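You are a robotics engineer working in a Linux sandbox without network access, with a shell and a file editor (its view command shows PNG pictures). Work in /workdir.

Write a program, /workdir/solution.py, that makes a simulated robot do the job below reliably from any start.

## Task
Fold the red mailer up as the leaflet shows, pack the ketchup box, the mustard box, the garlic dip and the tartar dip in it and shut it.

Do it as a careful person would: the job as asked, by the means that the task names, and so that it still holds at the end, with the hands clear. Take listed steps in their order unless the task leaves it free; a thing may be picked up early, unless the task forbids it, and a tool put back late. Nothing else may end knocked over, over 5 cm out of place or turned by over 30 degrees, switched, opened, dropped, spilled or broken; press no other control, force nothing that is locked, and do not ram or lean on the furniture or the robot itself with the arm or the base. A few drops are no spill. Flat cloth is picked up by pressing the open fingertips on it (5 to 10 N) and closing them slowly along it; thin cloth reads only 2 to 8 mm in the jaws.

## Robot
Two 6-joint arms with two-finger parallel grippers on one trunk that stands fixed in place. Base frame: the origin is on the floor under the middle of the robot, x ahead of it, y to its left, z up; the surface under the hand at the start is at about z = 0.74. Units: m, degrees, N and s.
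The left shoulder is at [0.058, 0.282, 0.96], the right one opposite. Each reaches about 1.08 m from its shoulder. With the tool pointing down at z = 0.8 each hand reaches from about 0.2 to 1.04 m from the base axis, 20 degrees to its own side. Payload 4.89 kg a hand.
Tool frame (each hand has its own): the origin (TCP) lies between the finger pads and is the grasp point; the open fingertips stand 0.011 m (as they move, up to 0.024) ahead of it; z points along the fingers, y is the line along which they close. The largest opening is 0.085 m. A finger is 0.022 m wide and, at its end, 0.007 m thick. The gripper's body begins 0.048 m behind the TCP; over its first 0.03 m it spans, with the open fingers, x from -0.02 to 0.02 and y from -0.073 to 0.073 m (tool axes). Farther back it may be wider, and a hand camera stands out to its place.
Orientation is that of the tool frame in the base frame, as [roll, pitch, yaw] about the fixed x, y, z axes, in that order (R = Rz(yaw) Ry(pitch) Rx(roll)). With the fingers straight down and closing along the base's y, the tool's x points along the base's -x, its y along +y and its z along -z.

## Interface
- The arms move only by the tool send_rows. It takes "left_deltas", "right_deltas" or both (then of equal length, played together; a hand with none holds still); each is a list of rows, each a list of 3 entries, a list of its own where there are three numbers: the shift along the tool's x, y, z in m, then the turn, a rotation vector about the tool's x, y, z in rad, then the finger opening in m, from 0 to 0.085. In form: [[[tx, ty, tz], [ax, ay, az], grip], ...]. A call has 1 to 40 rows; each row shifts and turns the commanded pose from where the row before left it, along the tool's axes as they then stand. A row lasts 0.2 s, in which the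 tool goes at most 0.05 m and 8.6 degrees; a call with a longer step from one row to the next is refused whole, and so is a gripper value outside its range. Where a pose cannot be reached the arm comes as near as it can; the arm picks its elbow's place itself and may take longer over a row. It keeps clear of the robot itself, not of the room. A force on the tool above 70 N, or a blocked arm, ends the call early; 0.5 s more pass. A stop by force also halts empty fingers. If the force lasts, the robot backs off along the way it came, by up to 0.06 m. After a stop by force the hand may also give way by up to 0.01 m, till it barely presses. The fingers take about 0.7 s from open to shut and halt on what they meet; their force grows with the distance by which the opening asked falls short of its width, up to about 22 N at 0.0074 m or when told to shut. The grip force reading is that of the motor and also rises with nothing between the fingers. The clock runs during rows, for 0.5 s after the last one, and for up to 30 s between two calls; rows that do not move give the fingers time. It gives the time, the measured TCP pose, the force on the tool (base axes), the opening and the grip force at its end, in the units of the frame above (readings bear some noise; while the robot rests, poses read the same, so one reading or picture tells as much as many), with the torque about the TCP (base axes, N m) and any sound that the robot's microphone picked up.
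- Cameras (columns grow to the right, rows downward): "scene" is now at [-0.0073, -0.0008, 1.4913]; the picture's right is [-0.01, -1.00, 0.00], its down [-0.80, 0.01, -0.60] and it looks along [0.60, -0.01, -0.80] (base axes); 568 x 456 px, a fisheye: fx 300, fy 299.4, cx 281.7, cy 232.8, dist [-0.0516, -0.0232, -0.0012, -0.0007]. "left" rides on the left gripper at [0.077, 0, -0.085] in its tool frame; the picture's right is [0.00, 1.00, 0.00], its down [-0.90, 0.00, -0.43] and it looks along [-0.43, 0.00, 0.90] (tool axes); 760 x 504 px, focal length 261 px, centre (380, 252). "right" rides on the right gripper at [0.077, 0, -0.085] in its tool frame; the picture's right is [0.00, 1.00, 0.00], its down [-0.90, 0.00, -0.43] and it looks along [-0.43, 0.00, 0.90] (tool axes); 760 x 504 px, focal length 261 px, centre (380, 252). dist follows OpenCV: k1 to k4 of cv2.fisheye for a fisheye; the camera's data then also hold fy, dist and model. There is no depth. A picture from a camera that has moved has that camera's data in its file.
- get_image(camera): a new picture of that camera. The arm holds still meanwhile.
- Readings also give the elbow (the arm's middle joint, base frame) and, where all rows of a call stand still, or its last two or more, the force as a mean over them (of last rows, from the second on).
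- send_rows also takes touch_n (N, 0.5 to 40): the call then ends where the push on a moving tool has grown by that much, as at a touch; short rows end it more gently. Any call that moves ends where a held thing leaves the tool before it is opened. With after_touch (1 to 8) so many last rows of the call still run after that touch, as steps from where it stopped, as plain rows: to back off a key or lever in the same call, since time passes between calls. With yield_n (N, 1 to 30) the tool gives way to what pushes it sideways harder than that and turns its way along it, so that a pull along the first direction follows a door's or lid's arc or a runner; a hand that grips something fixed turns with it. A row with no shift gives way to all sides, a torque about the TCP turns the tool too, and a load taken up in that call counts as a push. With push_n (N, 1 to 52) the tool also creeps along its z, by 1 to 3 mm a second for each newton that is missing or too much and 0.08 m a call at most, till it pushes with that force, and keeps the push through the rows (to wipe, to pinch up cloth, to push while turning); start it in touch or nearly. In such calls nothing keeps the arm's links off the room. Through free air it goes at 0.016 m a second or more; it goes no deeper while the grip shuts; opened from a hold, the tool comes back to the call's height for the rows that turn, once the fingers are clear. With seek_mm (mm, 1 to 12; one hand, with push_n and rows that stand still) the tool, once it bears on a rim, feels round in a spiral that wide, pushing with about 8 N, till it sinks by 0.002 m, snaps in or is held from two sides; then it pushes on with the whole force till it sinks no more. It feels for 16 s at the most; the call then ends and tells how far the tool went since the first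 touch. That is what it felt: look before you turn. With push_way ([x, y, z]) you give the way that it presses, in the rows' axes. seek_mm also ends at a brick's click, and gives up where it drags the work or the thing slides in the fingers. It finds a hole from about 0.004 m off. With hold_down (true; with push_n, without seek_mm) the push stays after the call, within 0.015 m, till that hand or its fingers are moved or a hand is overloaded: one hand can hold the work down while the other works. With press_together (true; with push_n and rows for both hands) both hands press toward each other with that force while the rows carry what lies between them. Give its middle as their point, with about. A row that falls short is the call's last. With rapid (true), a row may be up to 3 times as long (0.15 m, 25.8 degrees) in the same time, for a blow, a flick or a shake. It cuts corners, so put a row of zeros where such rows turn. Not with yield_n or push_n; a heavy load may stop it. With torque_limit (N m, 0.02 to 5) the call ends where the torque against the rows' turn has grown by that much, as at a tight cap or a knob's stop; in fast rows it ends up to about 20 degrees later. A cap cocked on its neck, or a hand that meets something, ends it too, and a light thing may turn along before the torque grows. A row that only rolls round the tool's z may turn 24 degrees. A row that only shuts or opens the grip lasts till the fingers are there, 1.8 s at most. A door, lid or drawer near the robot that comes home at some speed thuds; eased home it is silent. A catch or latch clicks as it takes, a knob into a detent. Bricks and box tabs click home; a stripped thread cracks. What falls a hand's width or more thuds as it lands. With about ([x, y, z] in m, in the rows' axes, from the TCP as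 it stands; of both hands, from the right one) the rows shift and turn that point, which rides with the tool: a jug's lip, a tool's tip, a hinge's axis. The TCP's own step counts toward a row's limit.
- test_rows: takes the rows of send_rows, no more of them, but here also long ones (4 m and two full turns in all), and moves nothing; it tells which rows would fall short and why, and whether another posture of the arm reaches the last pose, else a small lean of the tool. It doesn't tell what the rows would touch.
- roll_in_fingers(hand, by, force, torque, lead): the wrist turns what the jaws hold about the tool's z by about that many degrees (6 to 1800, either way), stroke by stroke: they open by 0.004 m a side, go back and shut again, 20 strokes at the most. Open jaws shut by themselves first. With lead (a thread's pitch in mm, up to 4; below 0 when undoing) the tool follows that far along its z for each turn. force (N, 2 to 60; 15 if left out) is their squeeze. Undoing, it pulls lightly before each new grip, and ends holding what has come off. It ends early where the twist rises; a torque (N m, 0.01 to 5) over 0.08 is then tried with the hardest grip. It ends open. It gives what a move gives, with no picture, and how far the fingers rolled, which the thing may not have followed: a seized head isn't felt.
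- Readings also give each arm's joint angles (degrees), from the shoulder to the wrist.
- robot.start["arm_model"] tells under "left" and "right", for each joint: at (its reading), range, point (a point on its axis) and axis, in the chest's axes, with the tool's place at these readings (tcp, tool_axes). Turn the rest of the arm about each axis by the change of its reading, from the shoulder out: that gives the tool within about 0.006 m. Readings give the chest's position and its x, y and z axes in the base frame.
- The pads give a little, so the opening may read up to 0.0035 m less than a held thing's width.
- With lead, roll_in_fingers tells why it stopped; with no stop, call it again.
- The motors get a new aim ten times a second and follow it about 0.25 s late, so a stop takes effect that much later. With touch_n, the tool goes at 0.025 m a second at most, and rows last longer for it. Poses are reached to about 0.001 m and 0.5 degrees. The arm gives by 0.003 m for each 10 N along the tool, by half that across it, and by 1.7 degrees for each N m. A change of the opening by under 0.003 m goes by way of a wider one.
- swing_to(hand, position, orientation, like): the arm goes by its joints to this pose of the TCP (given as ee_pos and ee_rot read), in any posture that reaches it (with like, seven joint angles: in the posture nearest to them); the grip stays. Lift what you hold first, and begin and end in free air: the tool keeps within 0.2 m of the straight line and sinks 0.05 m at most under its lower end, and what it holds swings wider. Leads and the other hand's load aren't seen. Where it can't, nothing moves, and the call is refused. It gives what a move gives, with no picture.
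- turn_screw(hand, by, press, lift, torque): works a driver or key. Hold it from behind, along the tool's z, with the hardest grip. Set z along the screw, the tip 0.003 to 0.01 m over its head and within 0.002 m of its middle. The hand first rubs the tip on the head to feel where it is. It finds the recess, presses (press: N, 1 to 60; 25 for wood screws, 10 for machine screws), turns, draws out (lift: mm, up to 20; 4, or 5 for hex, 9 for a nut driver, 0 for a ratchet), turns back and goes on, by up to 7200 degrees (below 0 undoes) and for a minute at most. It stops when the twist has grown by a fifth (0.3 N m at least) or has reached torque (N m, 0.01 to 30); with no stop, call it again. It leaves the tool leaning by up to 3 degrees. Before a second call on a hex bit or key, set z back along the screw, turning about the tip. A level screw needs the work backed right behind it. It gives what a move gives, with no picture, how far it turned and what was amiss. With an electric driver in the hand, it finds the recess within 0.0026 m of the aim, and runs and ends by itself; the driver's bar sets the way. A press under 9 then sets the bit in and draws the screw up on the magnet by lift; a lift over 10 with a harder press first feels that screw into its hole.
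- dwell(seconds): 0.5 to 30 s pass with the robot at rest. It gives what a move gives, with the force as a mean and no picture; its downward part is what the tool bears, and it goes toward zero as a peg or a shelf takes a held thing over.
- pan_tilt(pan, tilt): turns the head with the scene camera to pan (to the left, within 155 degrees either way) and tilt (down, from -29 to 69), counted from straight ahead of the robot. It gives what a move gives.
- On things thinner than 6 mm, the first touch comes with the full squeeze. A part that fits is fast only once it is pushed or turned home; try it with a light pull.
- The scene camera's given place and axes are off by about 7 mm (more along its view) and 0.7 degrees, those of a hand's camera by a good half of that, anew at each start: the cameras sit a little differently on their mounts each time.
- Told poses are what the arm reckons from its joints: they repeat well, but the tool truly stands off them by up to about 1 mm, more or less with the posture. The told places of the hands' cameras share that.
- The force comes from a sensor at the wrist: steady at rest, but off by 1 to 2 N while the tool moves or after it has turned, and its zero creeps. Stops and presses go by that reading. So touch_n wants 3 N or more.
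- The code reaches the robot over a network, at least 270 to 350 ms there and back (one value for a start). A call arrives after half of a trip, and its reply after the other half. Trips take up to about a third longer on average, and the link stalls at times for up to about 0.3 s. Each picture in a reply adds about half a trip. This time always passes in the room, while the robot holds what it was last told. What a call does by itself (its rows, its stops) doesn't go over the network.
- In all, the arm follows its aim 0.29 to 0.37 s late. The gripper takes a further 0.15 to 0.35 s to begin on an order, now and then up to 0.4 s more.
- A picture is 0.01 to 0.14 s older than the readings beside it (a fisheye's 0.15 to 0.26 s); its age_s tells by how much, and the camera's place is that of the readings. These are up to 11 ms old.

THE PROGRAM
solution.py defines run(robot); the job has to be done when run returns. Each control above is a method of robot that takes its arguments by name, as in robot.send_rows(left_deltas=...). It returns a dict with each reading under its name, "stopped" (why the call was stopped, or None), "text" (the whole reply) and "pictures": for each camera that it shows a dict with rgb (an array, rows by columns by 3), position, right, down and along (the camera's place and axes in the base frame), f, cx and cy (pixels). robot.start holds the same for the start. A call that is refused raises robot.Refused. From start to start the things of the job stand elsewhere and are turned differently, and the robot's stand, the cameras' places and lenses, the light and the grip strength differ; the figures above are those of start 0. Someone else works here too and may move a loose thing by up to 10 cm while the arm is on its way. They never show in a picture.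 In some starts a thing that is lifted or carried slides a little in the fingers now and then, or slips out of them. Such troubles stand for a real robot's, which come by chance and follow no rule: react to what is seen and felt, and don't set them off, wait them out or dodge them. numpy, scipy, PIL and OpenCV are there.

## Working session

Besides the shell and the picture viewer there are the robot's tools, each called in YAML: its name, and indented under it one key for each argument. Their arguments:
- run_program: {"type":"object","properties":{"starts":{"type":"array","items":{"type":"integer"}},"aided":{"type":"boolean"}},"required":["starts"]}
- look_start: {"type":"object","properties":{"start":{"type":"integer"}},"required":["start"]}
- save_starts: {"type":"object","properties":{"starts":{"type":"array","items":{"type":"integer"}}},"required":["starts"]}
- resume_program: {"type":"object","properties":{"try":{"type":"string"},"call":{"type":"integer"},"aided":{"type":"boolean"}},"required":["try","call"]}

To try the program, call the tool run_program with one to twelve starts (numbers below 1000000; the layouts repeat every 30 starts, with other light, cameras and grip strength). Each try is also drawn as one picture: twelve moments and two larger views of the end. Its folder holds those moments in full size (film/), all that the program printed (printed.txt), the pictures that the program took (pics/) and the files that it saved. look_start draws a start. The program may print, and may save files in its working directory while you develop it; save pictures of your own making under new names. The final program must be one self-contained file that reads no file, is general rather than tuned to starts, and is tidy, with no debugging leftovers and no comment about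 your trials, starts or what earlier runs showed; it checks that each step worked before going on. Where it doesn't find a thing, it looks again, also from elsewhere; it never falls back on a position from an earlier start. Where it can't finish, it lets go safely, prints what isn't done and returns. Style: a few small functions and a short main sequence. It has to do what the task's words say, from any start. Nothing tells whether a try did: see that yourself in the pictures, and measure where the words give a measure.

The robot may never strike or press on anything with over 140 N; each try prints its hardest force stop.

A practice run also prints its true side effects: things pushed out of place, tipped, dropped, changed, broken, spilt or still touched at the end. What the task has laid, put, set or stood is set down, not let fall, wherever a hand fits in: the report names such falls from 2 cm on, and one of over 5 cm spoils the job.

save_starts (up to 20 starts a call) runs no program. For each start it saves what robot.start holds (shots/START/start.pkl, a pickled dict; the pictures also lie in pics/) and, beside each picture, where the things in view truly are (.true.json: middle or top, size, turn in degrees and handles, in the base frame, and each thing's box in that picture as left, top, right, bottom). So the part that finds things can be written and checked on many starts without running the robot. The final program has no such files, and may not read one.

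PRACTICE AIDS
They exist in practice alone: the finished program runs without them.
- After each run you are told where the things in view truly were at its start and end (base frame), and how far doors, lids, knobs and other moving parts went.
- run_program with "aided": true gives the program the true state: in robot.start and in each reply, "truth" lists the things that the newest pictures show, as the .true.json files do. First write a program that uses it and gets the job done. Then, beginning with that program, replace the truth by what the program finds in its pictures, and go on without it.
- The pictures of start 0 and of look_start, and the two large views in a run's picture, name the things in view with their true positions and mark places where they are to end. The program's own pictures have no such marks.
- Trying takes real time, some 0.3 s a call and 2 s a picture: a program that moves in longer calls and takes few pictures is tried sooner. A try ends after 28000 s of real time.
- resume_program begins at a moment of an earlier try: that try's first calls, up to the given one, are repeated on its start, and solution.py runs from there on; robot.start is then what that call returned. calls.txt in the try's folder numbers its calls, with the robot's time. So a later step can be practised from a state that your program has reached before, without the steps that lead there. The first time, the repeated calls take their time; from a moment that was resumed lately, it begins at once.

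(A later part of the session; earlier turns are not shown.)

View /workdir/pics/all0.png

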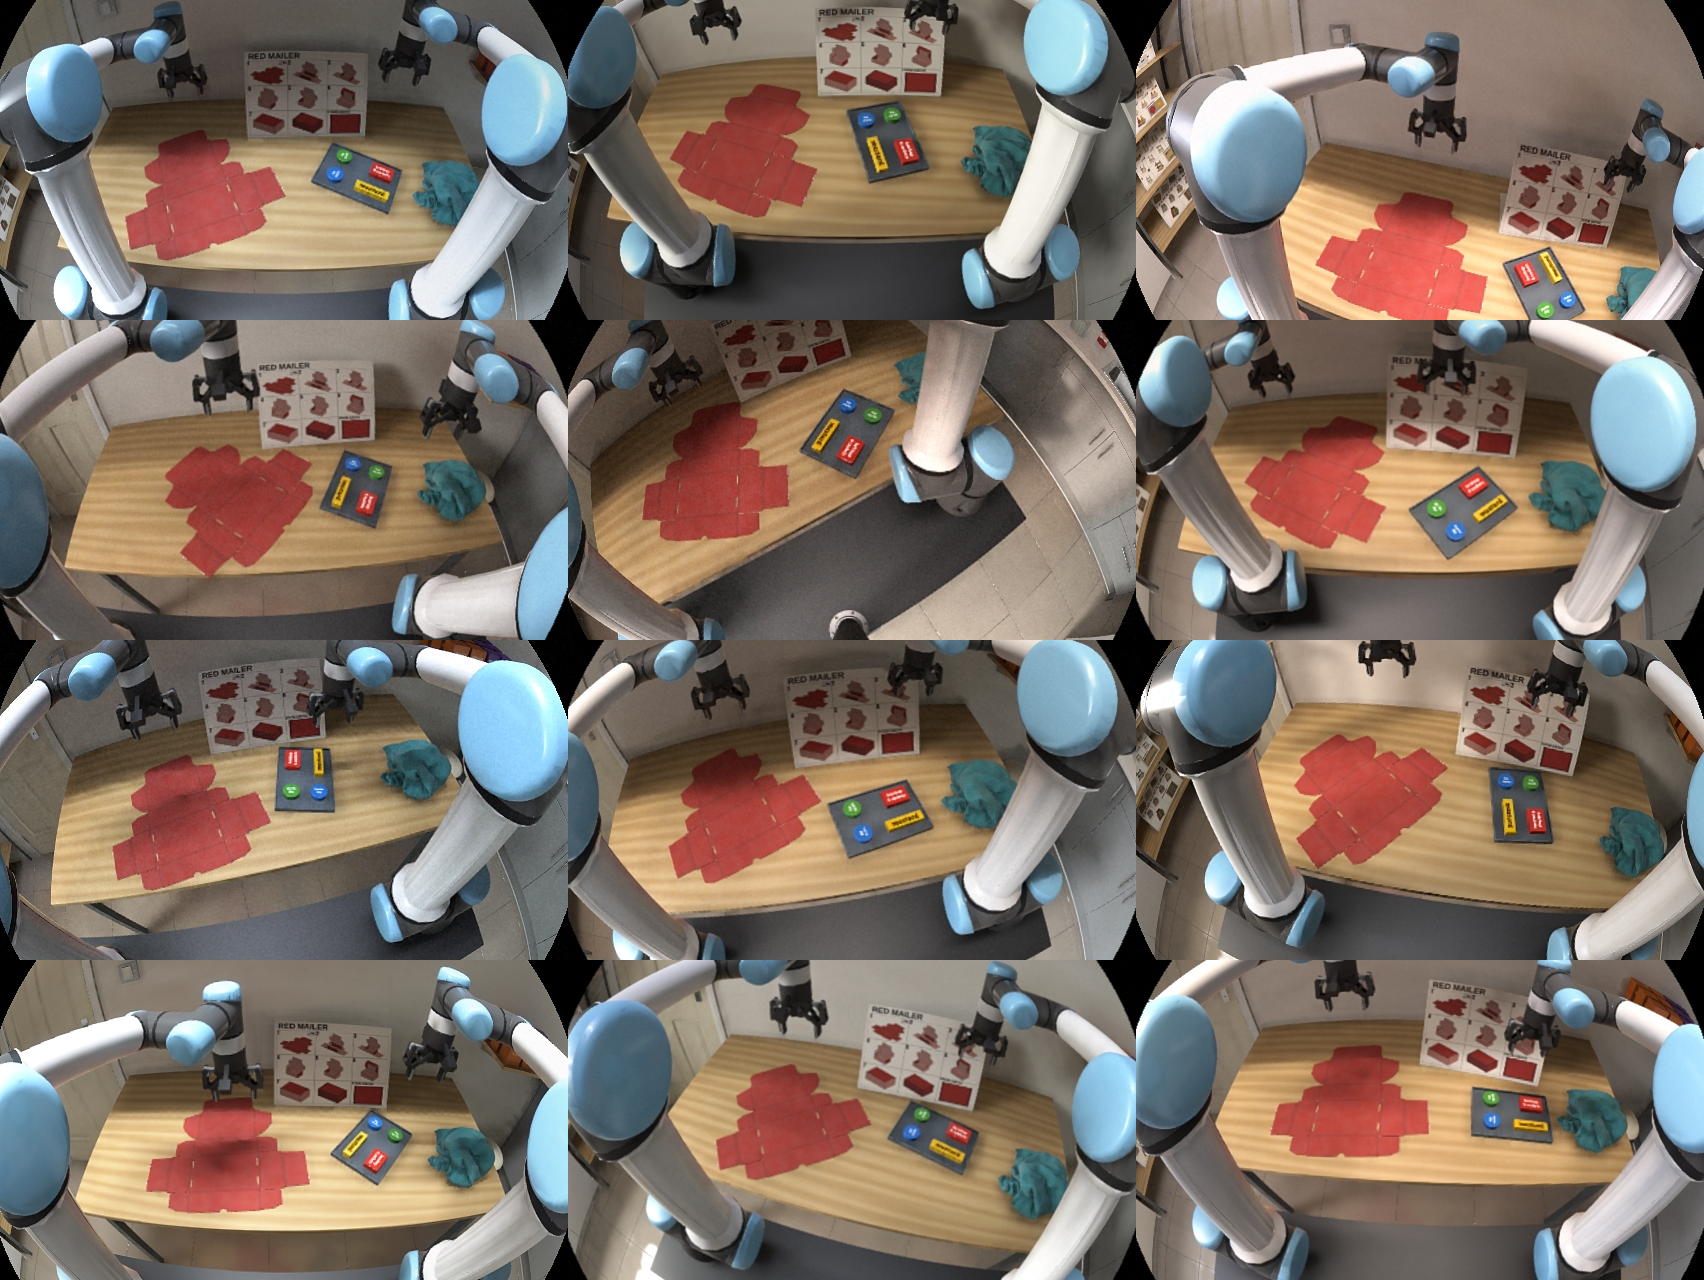

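View /workdir/pics/all1.png

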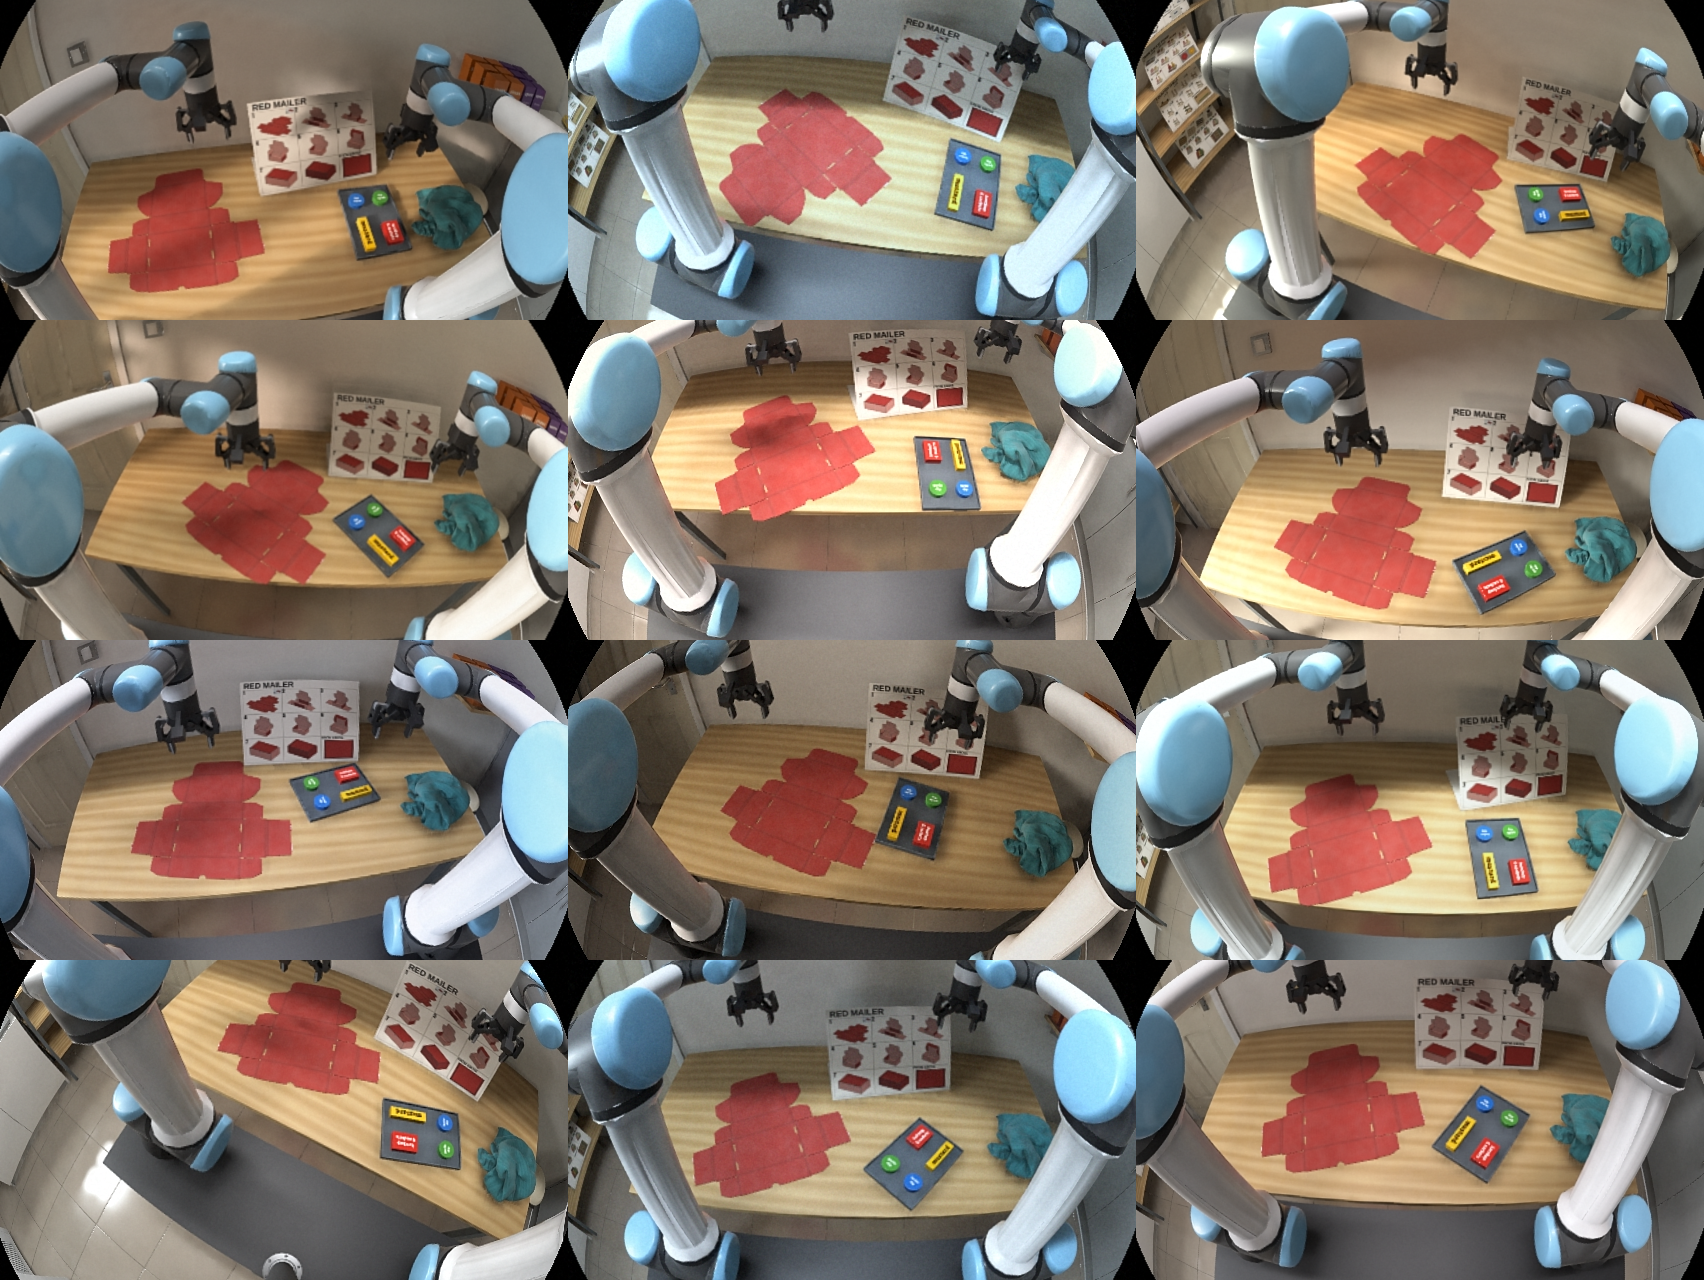

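View /workdir/pics/all2.png

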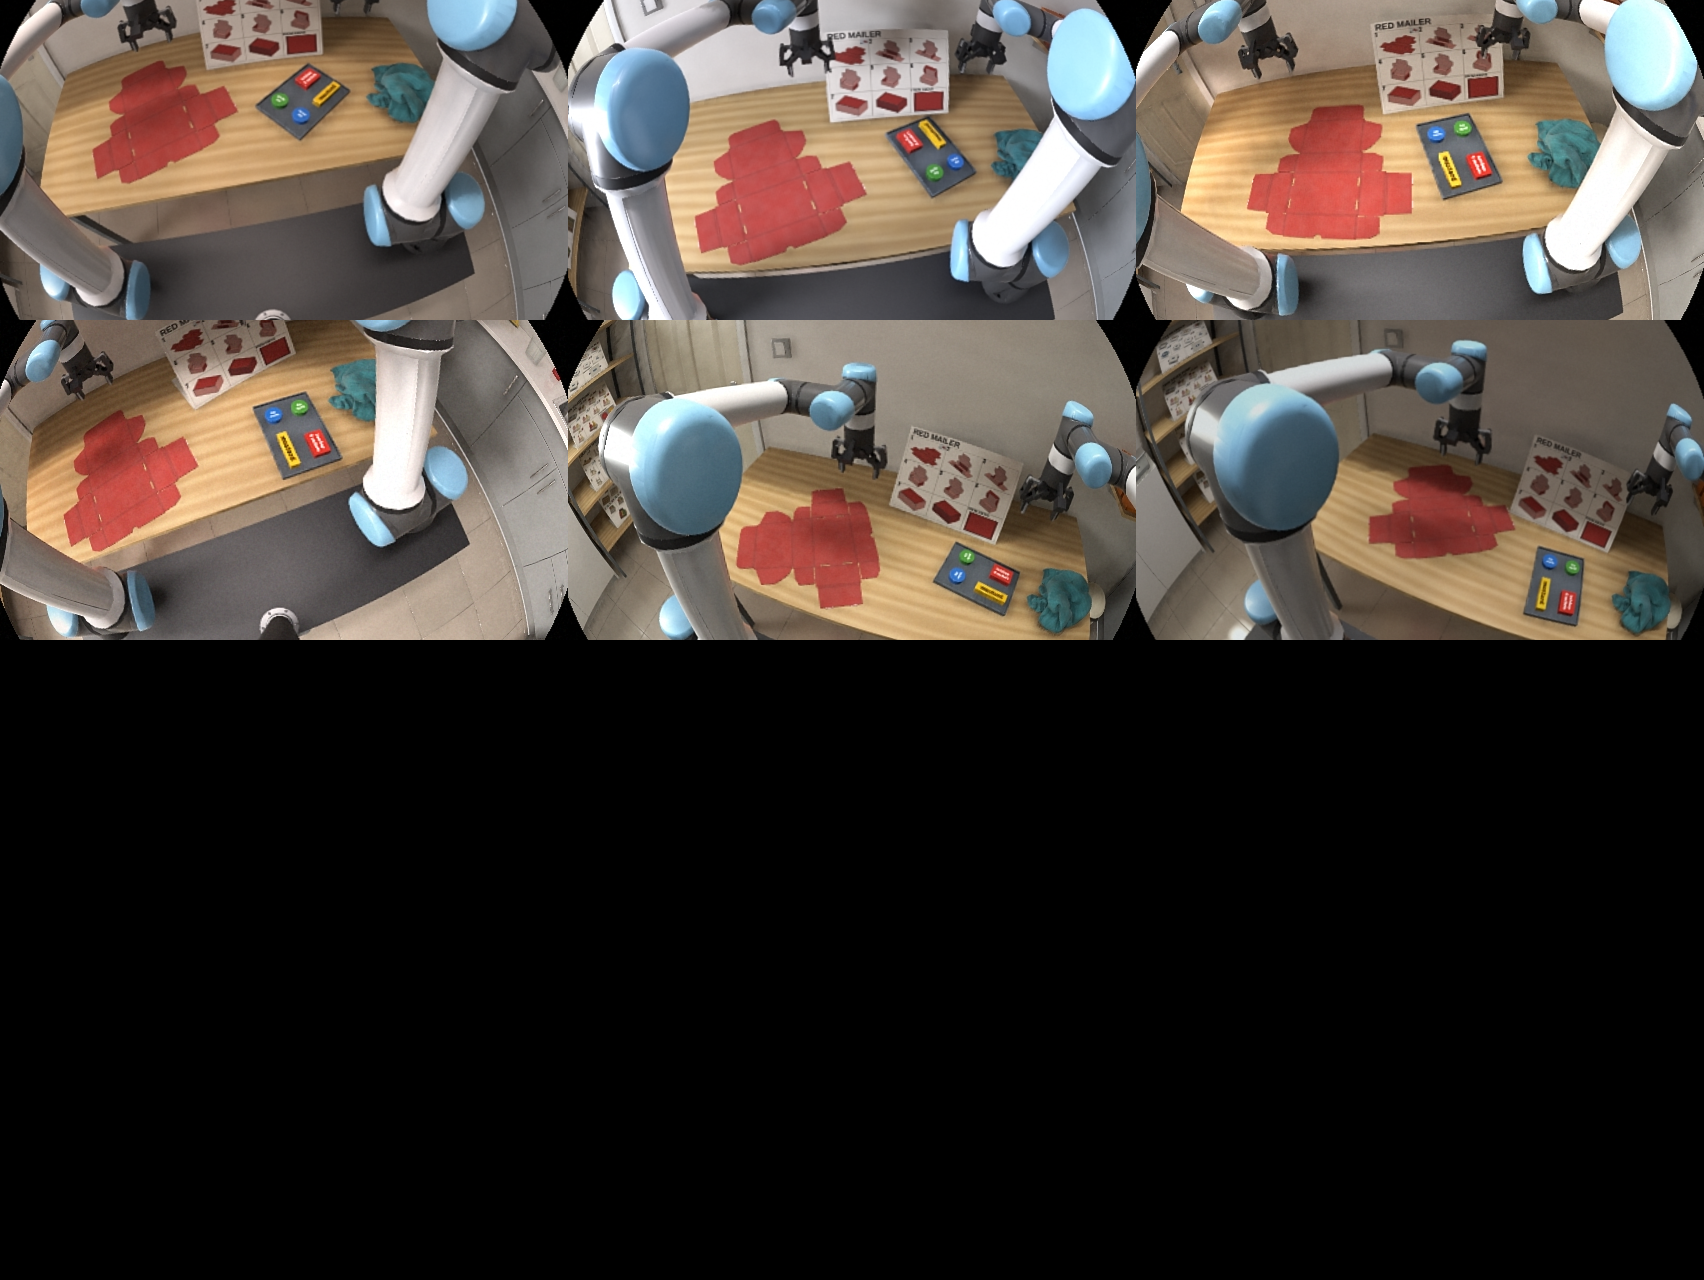

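```bash
cd /workdir; python3 -c "
import importlib.metadata as m
for d in m.distributions(): print(d.metadata['Name'], d.version)
"; python3 -c "
import json
T={}
for c in ('scene','left','right'):
    for t in json.load(open(f'shots/2/pics/000_{c}.true.json'))['things']: T[t['name']]=t
for t in T.values(): print(t)
N=set()
for i in range(30):
  for c in ('scene','left','right'):
    for t in json.load(open(f'shots/{i}/pics/000_{c}.true.json'))['things']: N.add(t['name'])
print(sorted(N))
"
```

```text
opencv-python-headless 4.12.0.88
PyOpenGL 3.1.10
scipy 1.16.1
pillow 12.3.0
fsspec 2024.12.0
numpy 2.3.5
absl-py 2.2.2
glfw 2.10.0
mujoco 3.10.0
etils 1.12.0
typing_extensions 4.15.0
importlib_resources 6.4.4
zipp 3.21.0
{'name': 'red mailer', 'centre': [0.381, 0.187, 0.741], 'size': [0.216, 0.133, 0.003], 'yaw': -90.0, 'tilt': 0, 'foot_top_z': [0.74, 0.743]}
{'name': 'ketchup box', 'centre': [0.465, -0.179, 0.758], 'size': [0.075, 0.05, 0.02], 'yaw': 32.0, 'tilt': 0, 'foot_top_z': [0.748, 0.768], 'box': [609, 0, 663, 28]}
{'name': 'red mailer inside', 'top': [0.385, 0.186, 0.743], 'size': [0.172, 0.106], 'yaw': -90.0}
{'name': 'mustard box', 'centre': [0.502, -0.257, 0.758], 'size': [0.11, 0.028, 0.021], 'yaw': 32.0, 'tilt': 0, 'foot_top_z': [0.748, 0.769], 'box': [519, 0, 582, 82]}
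{'name': 'garlic dip', 'centre': [0.35, -0.249, 0.758], 'size': [0.052, 0.052, 0.021], 'yaw': -58.0, 'tilt': 0, 'foot_top_z': [0.748, 0.769]}
{'name': 'tartar dip', 'centre': [0.394, -0.32, 0.758], 'size': [0.052, 0.052, 0.021], 'yaw': -58.0, 'tilt': 0, 'foot_top_z': [0.748, 0.769]}
{'name': 'mailer leaflet', 'centre': [0.718, -0.28, 0.873], 'size': [0.42, 0.193, 0.265], 'yaw': -87.0, 'tilt': 0, 'foot_top_z': [0.74, 1.005], 'box': [266, 136, 760, 475]}
{'name': 'red mailer lid', 'centre': [0.582, 0.186, 0.741], 'moves': 'turns', 'axis': [0.0, -1.0, 0.0], 'pivot': [0.517, 0.186, 0.741], 'now': 0.0, 'shut_open': [90.0, 0.0]}
{'name': 'red mailer tuck flap', 'centre': [0.678, 0.186, 0.741], 'handles': [[0.701, 0.186, 0.741]], 'moves': 'turns', 'axis': [0.0, -1.0, 0.0], 'pivot': [0.646, 0.186, 0.741], 'now': -0.0, 'shut_open': [90.0, 0.0]}
{'name': 'red mailer right lid wing', 'centre': [0.583, 0.063, 0.741], 'handles': [[0.596, 0.037, 0.741]], 'moves': 'turns', 'axis': [-1.0, 0.0, 0.0], 'pivot': [0.58, 0.089, 0.741], 'now': 0.0, 'shut_open': [90.0, 0.0], 'box': [746, 119, 760, 150]}
{'name': 'red mailer back wall', 'centre': [0.482, 0.186, 0.741], 'moves': 'turns', 'axis': [0.0, -1.0, 0.0], 'pivot': [0.448, 0.186, 0.741], 'now': -0.0, 'shut_open': [90.0, 0.0]}
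{'name': 'red mailer left lid wing', 'centre': [0.583, 0.309, 0.741], 'handles': [[0.597, 0.335, 0.741]], 'moves': 'turns', 'axis': [1.0, 0.0, 0.0], 'pivot': [0.58, 0.283, 0.741], 'now': 0.0, 'shut_open': [90.0, 0.0]}
{'name': 'red mailer right back ear', 'centre': [0.481, 0.051, 0.741], 'handles': [[0.477, 0.027, 0.741]], 'moves': 'turns', 'axis': [-1.0, 0.0, 0.0], 'pivot': [0.483, 0.081, 0.741], 'now': 0.0, 'shut_open': [90.0, 0.0]}
{'name': 'red mailer left back ear', 'centre': [0.481, 0.321, 0.741], 'handles': [[0.477, 0.346, 0.741]], 'moves': 'turns', 'axis': [1.0, 0.0, 0.0], 'pivot': [0.483, 0.291, 0.741], 'now': 0.0, 'shut_open': [90.0, 0.0]}
{'name': 'sampler tray', 'centre': [0.431, -0.248, 0.748], 'size': [0.18, 0.26, 0.017], 'yaw': -58.0, 'tilt': 0, 'foot_top_z': [0.74, 0.757], 'box': [478, 0, 709, 116]}
{'name': 'teal t-shirt', 'centre': [0.411, -0.619, 0.784], 'corners': [[0.289, -0.609, 0.775], [0.442, -0.742, 0.748], [0.56, -0.598, 0.741], [0.419, -0.478, 0.749]], 'top_z': 0.857, 'own_corners': [[0.423, -0.688, 0.741], [0.419, -0.478, 0.749], [0.472, -0.565, 0.741], [0.462, -0.604, 0.741]], 'lies_open': 0.14, 'neck': [0.484, -0.549, 0.741], 'box': [67, 0, 253, 88]}
['garlic dip', 'ketchup box', 'mailer leaflet', 'mustard box', 'red mailer', 'red mailer back wall', 'red mailer front wall', 'red mailer inside', 'red mailer left back ear', 'red mailer left front ear', 'red mailer left inner wall', 'red mailer left lid wing', 'red mailer left outer wall', 'red mailer left wall top', 'red mailer lid', 'red mailer right back ear', 'red mailer right front ear', 'red mailer right inner wall', 'red mailer right lid wing', 'red mailer right outer wall', 'red mailer right wall top', 'red mailer tuck flap', 'sampler tray', 'tartar dip', 'teal t-shirt']
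```

```bash
cd /workdir; python3 -c "
import json,numpy as np
from collections import defaultdict
D=defaultdict(list)
for i in range(30):
  T={}
  for c in ('scene','left','right'):
    for t in json.load(open(f'shots/{i}/pics/000_{c}.true.json'))['things']: T[t['name']]=t
  o=np.array(T['red mailer inside']['top'][:2]); 
  if 'red mailer tuck flap' not in T: continue
  d=np.array(T['red mailer tuck flap']['handles'][0][:2])-o; d/=np.linalg.norm(d); n=np.array([-d[1],d[0]])
  for k,t in T.items():
    if 'pivot' in t:
      f=lambda p:[(np.array(p[:2])-o)@d*1000,(np.array(p[:2])-o)@n*1000]
      D[k].append(f(t['pivot'])+f(t['centre'])+(f(t['handles'][0]) if 'handles' in t else [0,0])+t['shut_open']+[t['now']])
for k,v in D.items(): print(k,len(v),np.round(np.mean(v,0),1),np.round(np.std(v,0).max(),1))
"
cat > solution.py <<'E'
import numpy as np, pickle
from scipy.spatial.transform import Rotation as Rot
def run(robot):
    s=robot.start
    T={t['name']:t for t in s['truth']}
    print(T.keys())
    def R_of(z,x):
        z=np.array(z,float);z/=np.linalg.norm(z);x=np.array(x,float);x-=z*(x@z);x/=np.linalg.norm(x)
        return np.array([x,np.cross(z,x),z]).T
    def sw(h,p,R):
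        try:
            r=robot.swing_to(hand=h,position=list(map(float,p)),orientation=Rot.from_matrix(R).as_euler('xyz',degrees=True).tolist())
            print(r['text'])
        except robot.Refused as e: print('refused',e)
    # camera on top (tool x up)
    sw('right',[0.45,-0.28,1.1],R_of([0,0,-1],[-1,0,0]))
    for i,(y,z) in enumerate([(-0.29,1.02),(-0.18,0.99),(-0.40,0.99)]):
        sw('right',[0.55+(0.05 if i else 0),y,z-0.06],R_of([0.65,0,-0.76],[-1,0,0])) if i else sw('right',[0.60,y,z-0.04],R_of([0.65,0,-0.76],[-1,0,0]))
        r=robot.get_image(camera='right')
    print(r['text'], r.keys())
    sw('left',[0.55,0.186,0.97],R_of([-0.43,0,-0.9],[-1,0,0]))
    r=robot.get_image(camera='left')
    for t in r['truth']: print(t)
    sw('left',[0.42,0.05,0.85],R_of([-0.43,0,-0.9],[-1,0,0]))
    r=robot.get_image(camera='left')
    sw('left',[0.63,0.1,0.85],R_of([-0.43,0,-0.9],[-1,0,0]))
    r=robot.get_image(camera='left')
    r=robot.send_rows(left_deltas=[[[0,0,0],[0,0,0],0.0]])
    print(r['text'], r.keys(), r['pictures'].keys())
E
```

```text
red mailer tuck flap 14 [ 2.610e+02 -1.000e-01  2.923e+02 -1.000e-01  3.153e+02 -0.000e+00
  9.000e+01  0.000e+00  0.000e+00] 0.5
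red mailer lid 14 [ 1.314e+02 -1.000e-01  1.966e+02 -1.000e-01  0.000e+00  0.000e+00
  9.000e+01  0.000e+00  0.000e+00] 0.4
red mailer right lid wing 12 [ 194.8  -97.1  197.7 -123.1  211.3 -149.2   90.     0.     0. ] 0.4
red mailer back wall 14 [62.6 -0.1 97.2 -0.1  0.   0.  90.   0.   0. ] 0.4
red mailer right back ear 10 [  97.8 -105.1   95.9 -134.9   91.8 -159.4   90.     0.     0. ] 0.4
red mailer left lid wing 12 [195.   96.9 197.5 122.9 211.5 149.   90.    0.    0. ] 0.4
red mailer left back ear 10 [ 97.8 105.   95.8 134.9  91.9 159.2  90.    0.    0. ] 0.4
red mailer right outer wall 9 [  -3.7 -108.2   -3.8 -143.2    0.     0.    90.     0.     0. ] 0.5
red mailer right wall top 8 [  -4.  -177.4   -3.9 -181.     0.     0.    90.     0.     0. ] 0.6
red mailer left outer wall 4 [ -3.9 108.4  -3.9 143.1   0.    0.   90.    0.    0. ] 0.5
red mailer left wall top 4 [ -3.9 177.1  -3.9 180.5   0.    0.   90.    0.    0. ] 0.5
red mailer left inner wall 2 [ -3.4 183.6  -4.1 218.   -4.  244.   90.    0.    0. ] 0.3
red mailer right inner wall 4 [  -3.9 -184.1   -3.7 -218.1   -3.7 -244.6   90.     0.     0. ] 0.5
```

run_program:
  starts: [2]
  aided: true

```text
start 2: the program ran to its end; ended at 17 s after 14 calls; force stops 0; side effects: none; picture: runs/003_start2/film.png
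truly, at the start (base frame, m): red mailer middle [0.381, 0.187, 0.741], turned -90.0 degrees; ketchup box middle [0.465, -0.179, 0.758], turned 32.0 degrees; red mailer inside top [0.385, 0.186, 0.743], turned -90.0 degrees; mustard box middle [0.502, -0.257, 0.758], turned 32.0 degrees; garlic dip middle [0.35, -0.249, 0.758], turned -58.0 degrees; tartar dip middle [0.394, -0.32, 0.758], turned -58.0 degrees; mailer leaflet middle [0.718, -0.28, 0.873], turned -87.0 degrees; red mailer lid middle [0.582, 0.186, 0.741], turned to 0.0 degrees (shut 90.0, open 0.0); red mailer tuck flap middle [0.678, 0.186, 0.741], turned to -0.0 degrees (shut 90.0, open 0.0); red mailer right lid wing middle [0.583, 0.063, 0.741], turned to 0.0 degrees (shut 90.0, open 0.0); red mailer back wall middle [0.482, 0.186, 0.741], turned to -0.0 degrees (shut 90.0, open 0.0); red mailer left lid wing middle [0.583, 0.309, 0.741], turned to 0.0 degrees (shut 90.0, open 0.0); red mailer right back ear middle [0.481, 0.051, 0.741], turned to 0.0 degrees (shut 90.0, open 0.0); red mailer left back ear middle [0.481, 0.321, 0.741], turned to 0.0 degrees (shut 90.0, open 0.0); sampler tray middle [0.431, -0.248, 0.748], turned -58.0 degrees; teal t-shirt middle [0.411, -0.619, 0.784], its own corners (two of the hem, then the upper outer ends) [[0.423, -0.688, 0.741], [0.419, -0.478, 0.749], [0.472, -0.565, 0.741], [0.462, -0.604, 0.741]], the middle of its top edge [0.484, -0.549, 0.741], 14% lying open
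truly, at the end (base frame, m): red mailer middle [0.381, 0.187, 0.741], turned -90.0 degrees; ketchup box middle [0.465, -0.179, 0.758], turned 32.0 degrees; red mailer inside top [0.385, 0.186, 0.743], turned -90.0 degrees; mustard box middle [0.502, -0.257, 0.758], turned 32.0 degrees; garlic dip middle [0.35, -0.249, 0.758], turned -58.0 degrees; tartar dip middle [0.394, -0.32, 0.758], turned -58.0 degrees; red mailer right lid wing middle [0.583, 0.063, 0.741], turned to 0.0 degrees (shut 90.0, open 0.0); red mailer tuck flap middle [0.678, 0.186, 0.741], turned to -0.0 degrees (shut 90.0, open 0.0); red mailer lid middle [0.582, 0.186, 0.741], turned to 0.0 degrees (shut 90.0, open 0.0); red mailer right back ear middle [0.481, 0.051, 0.741], turned to 0.0 degrees (shut 90.0, open 0.0); mailer leaflet middle [0.718, -0.28, 0.873], turned -87.0 degrees; red mailer back wall middle [0.482, 0.186, 0.741], turned to -0.0 degrees (shut 90.0, open 0.0); red mailer left lid wing middle [0.583, 0.309, 0.741], turned to 0.0 degrees (shut 90.0, open 0.0); red mailer right outer wall middle [0.381, 0.044, 0.741], turned to 0.0 degrees (shut 90.0, open 0.0); red mailer left back ear middle [0.481, 0.321, 0.741], turned to 0.0 degrees (shut 90.0, open 0.0); red mailer right wall top middle [0.381, 0.006, 0.741], turned to 0.0 degrees (shut 90.0, open 0.0)
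truly, parts that move: red mailer lid turns from 90 (shut) to 0 (open) degrees: 0 at the start, 0 to 0 on the way, 0 at the end; red mailer tuck flap turns from 90 (shut) to 0 (open) degrees: -0 at the start, -0 to -0 on the way, -0 at the end; red mailer right lid wing turns from 90 (shut) to 0 (open) degrees: 0 at the start, 0 to 0 on the way, 0 at the end; red mailer back wall turns from 90 (shut) to 0 (open) degrees: -0 at the start, -0 to -0 on the way, -0 at the end; red mailer left lid wing turns from 90 (shut) to 0 (open) degrees: 0 at the start, 0 to 0 on the way, 0 at the end; red mailer right back ear turns from 90 (shut) to 0 (open) degrees: 0 at the start, 0 to 0 on the way, 0 at the end; red mailer left back ear turns from 90 (shut) to 0 (open) degrees: 0 at the start, 0 to 0 on the way, 0 at the end; red mailer right outer wall turns from 90 (shut) to 0 (open) degrees: 0 at the start, 0 to 0 on the way, 0 at the end
0.4001, 0.9301]
right_ee_rot: [180.0, 40.5, 179.8]
right_contact_force: [-0.9, 1.9, 3.2]
right_ft_torque: [-0.21, 0.23, -0.09]
right_width: 0.0853
right_grasp_force: 0.0
right_joint angles: [-17.4, 9.2, 0.0, 137.8, 186.2, 78.9, -13.2]
right_elbow: [0.1271, -0.434, 1.38]
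chest position: [-0.0002, -0.0001, 0.96]
chest axes: [[1.0, -0.0001, 0.0001], [0.0001, 1.0, 0.0], [-0.0001, 0.0, 1.0]]
head pan, tilt: [16.5, 42.1]
time_s: 14.5
left_ee_pos: [0.6301, 0.1, 0.8497]
left_ee_rot: [-179.9, -25.6, -180.0]
left_contact_force: [-0.4, -0.2, 1.0]
left_ft_torque: [-0.01, -0.1, -0.04]
left_width: 0.0853
left_grasp_force: 0.0
left_joint angles: [15.0, 42.6, 0.0, 72.0, 89.8, 83.5, 13.6]
left_elbow: [0.336, 0.3391, 1.273]
right_ee_pos: [0.6003, -0.4, 0.93]
right_ee_rot: [180.0, 40.5, 179.8]
right_contact_force: [-1.0, 1.8, 3.1]
right_ft_torque: [-0.23, 0.23, -0.07]
right_width: 0.0853
right_grasp_force: 0.0
right_joint angles: [-17.4, 9.2, 0.0, 137.7, 186.2, 78.9, -13.3]
right_elbow: [0.1269, -0.4341, 1.379]
chest position: [-0.0001, 0.0, 0.96]
chest axes: [[1.0, 0.0, 0.0], [0.0, 1.0, 0.0], [0.0, 0.0, 1.0]]
head pan, tilt: [16.5, 42.1]
time_s: 17.1
left_ee_pos: [0.6301, 0.1002, 0.8506]
left_ee_rot: [-179.9, -25.6, -180.0]
left_contact_force: [-0.7, -0.4, 0.7]
left_mean force: [-0.44, -0.46, 0.68]
left_ft_torque: [0.03, -0.12, -0.06]
left_width: 0.0
left_grasp_force: 18.8
left_joint angles: [15.0, 42.5, 0.0, 72.0, 89.7, 83.5, 13.6]
left_elbow: [0.335, 0.3391, 1.2731]
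right_ee_pos: [0.6001, -0.4, 0.93]
right_ee_rot: [180.0, 40.5, 179.8]
right_contact_force: [-1.2, 1.8, 3.3]
right_mean force: [-1.07, 1.78, 3.41]
right_ft_torque: [-0.23, 0.21, -0.08]
right_width: 0.0853
right_grasp_force: 0.0
right_joint angles: [-17.4, 9.2, 0.0, 137.8, 186.2, 78.9, -13.3]
right_elbow: [0.1269, -0.434, 1.3798]
left joints allow a turn about the tool's z of: [180.0, -160.0]
chest position: [-0.0001, 0.0, 0.96]
chest axes: [[1.0, 0.0, 0.0], [0.0, 1.0, 0.0], [0.0, 0.0, 1.0]]
head pan, tilt: [16.5, 42.1] dict_keys(['stopped', 'text', 'time_s', 'left_ee_pos', 'left_ee_rot', 'left_contact_force', 'left_mean force', 'left_ft_torque', 'left_width', 'left_grasp_force', 'left_joint angles', 'left_elbow', 'right_ee_pos', 'right_ee_rot', 'right_contact_force', 'right_mean force', 'right_ft_torque', 'right_width', 'right_grasp_force', 'right_joint angles', 'right_elbow', "left joints allow a turn about the tool's z of", 'chest position', 'chest axes', 'head pan, tilt', 'truth', 'pictures']) dict_keys([])
```

```bash
cd /workdir; ls -R runs/003_start2; cat runs/003_start2/calls.txt
```

```text
runs/003_start2:
calls.txt
film
film.png
pics
printed.txt
solution.py

runs/003_start2/film:
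00_0s.png
01_0s.png
02_6s.png
03_6s.png
04_6s.png
05_6s.png
06_12s.png
07_12s.png
08_12s.png
09_12s.png
10_17s.png
11_17s.png

runs/003_start2/pics:
000_left.json
000_left.png
000_right.json
000_right.png
000_scene.json
000_scene.png
003_right.json
003_right.png
006_right.json
006_right.png
008_right.json
008_right.png
010_left.json
010_left.png
013_left.json
013_left.png
015_left.json
015_left.png
1 1.6 s swing_to
2 4.3 s swing_to
3 4.6 s get_image
4 6.2 s swing_to
5 6.5 s get_image
6 8.3 s swing_to
7 8.7 s get_image
8 10.3 s swing_to
9 10.6 s get_image
10 12.2 s swing_to
11 12.5 s get_image
12 14.5 s swing_to
13 14.8 s get_image
14 17.1 s send_rows
```

```bash
cd /workdir; python3 -c "
from PIL import Image
d='runs/003_start2/pics/'
a=[Image.open(d+f'{i:03d}_right.png').rotate(180) for i in (3,6,8)]
a[0].resize((1520,1008),Image.LANCZOS).save('pics/a.png')
b=[Image.open(d+f'{i:03d}_left.png').rotate(180) for i in (10,13,15)]
W=Image.new('RGB',(1520,1008))
for i,x in enumerate(b+[a[1]]): W.paste(x,(760*(i%2),504*(i//2)))
W.save('pics/b.png')
"
```

```text
(no output)
```

View /workdir/pics/a.png

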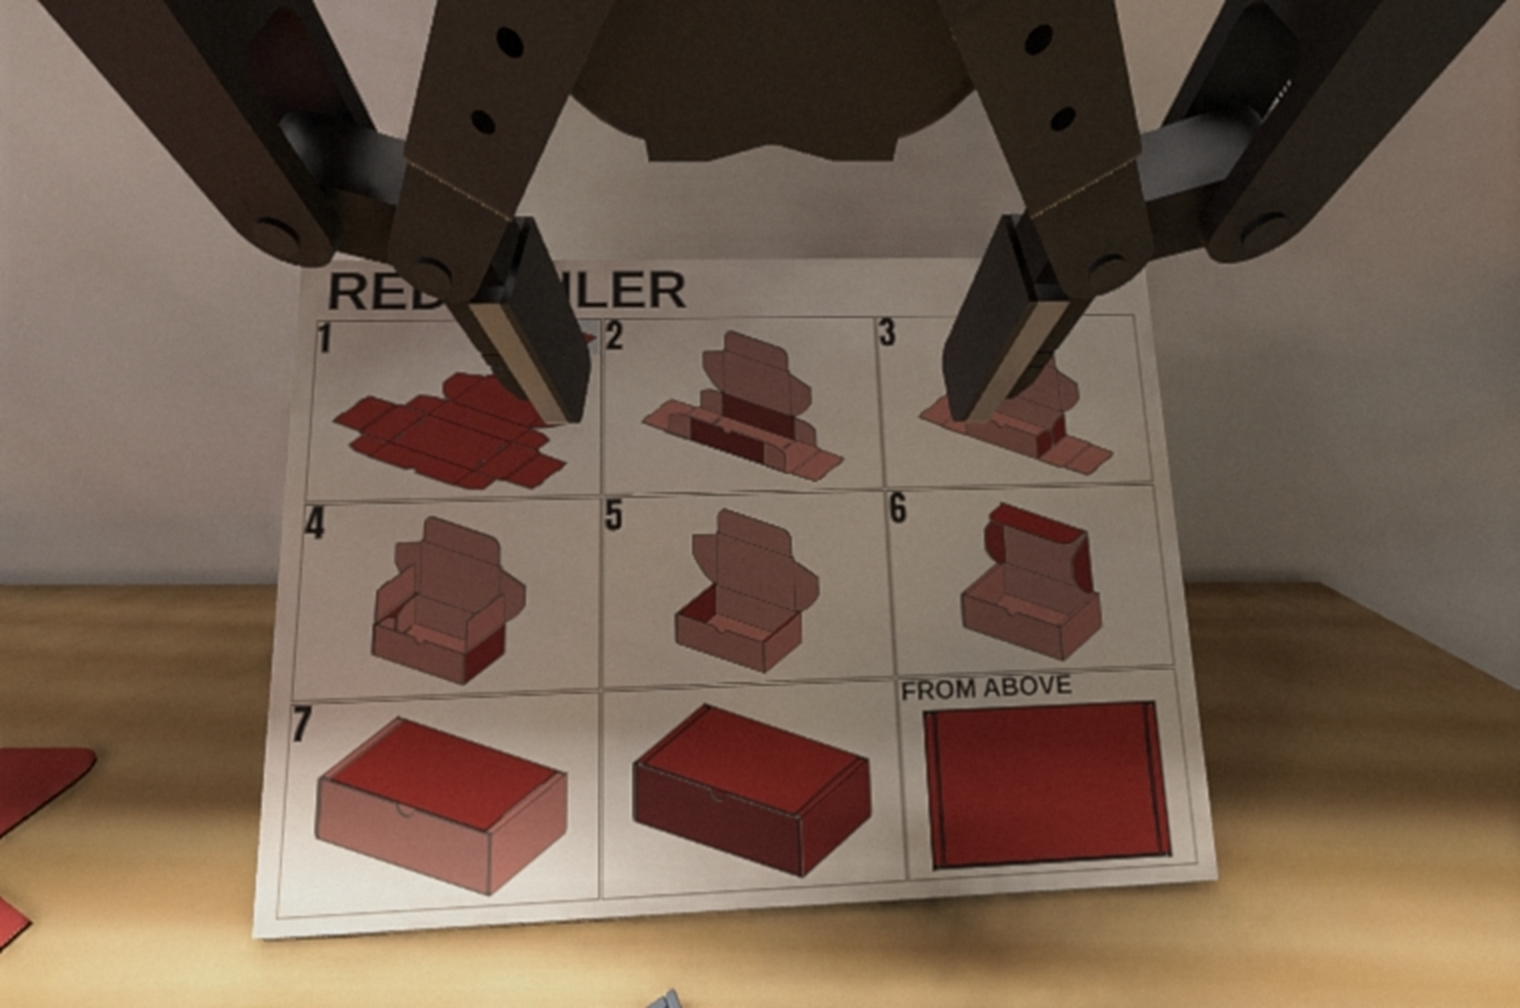

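View /workdir/pics/b.png

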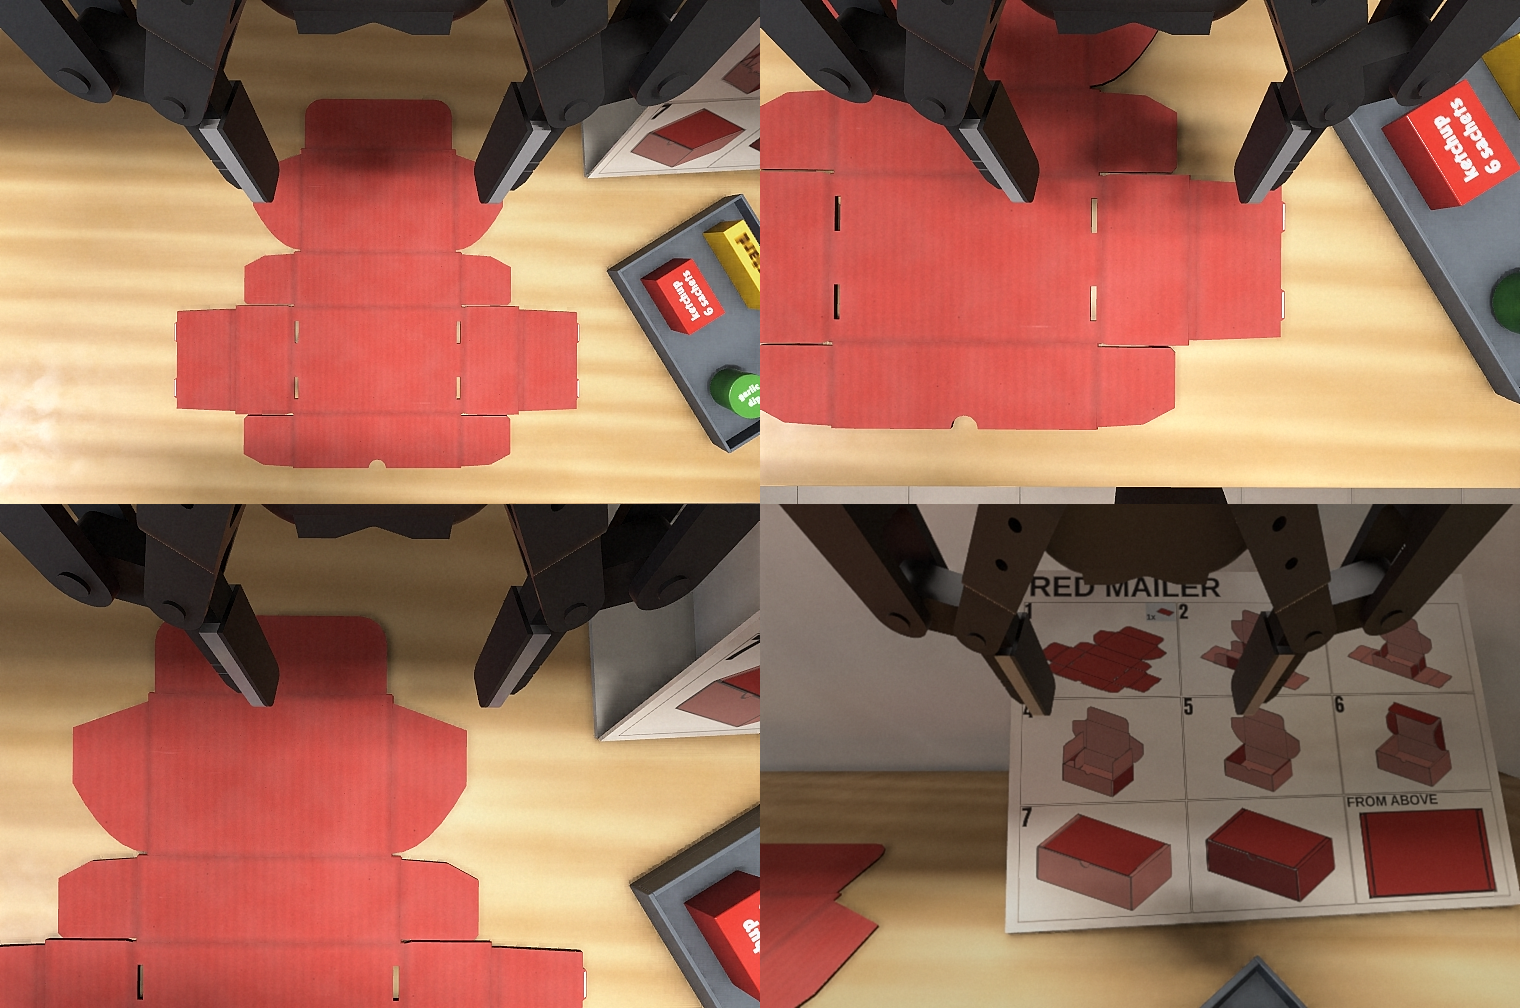

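```bash
cd /workdir; cat > rect.py <<'E'
import json,numpy as np,cv2
d='runs/003_start2/pics/'
def rect(n,u0,u1,v0,v1,s):
    c=json.load(open(d+n+'.json')); im=cv2.imread(d+n+'.png')
    U,V=np.meshgrid(np.arange(u1,u0,-1/s),np.arange(v1,v0,-1/s),indexing='ij')
    P=np.stack([0.3813+U/1000,0.1864+V/1000,0*U+0.743],-1)-c['position']
    z=P@c['along']; o=cv2.remap(im,(c['cx']+c['f']*(P@c['right'])/z).astype('f4'),(c['cy']+c['f']*(P@c['down'])/z).astype('f4'),cv2.INTER_CUBIC)
    for u in range(-140,340,20):
        y=int((u1-u)*s); cv2.putText(o,str(u),(0,y),0,0.35,(0,0,0))
        for v in range(-260,260,20): cv2.circle(o,(int((v1-v)*s),y),1,(255,0,0),-1)
    for v in range(-260,260,20): cv2.putText(o,str(v),(int((v1-v)*s),10),0,0.35,(0,0,0))
    return o
a=rect('013_left',-150,110,-270,30,3); b=rect('015_left',80,340,-190,30,3)
cv2.imwrite('pics/a.png',np.hstack([a,b]))
E
python3 rect.py
```

```text
(no output)
```

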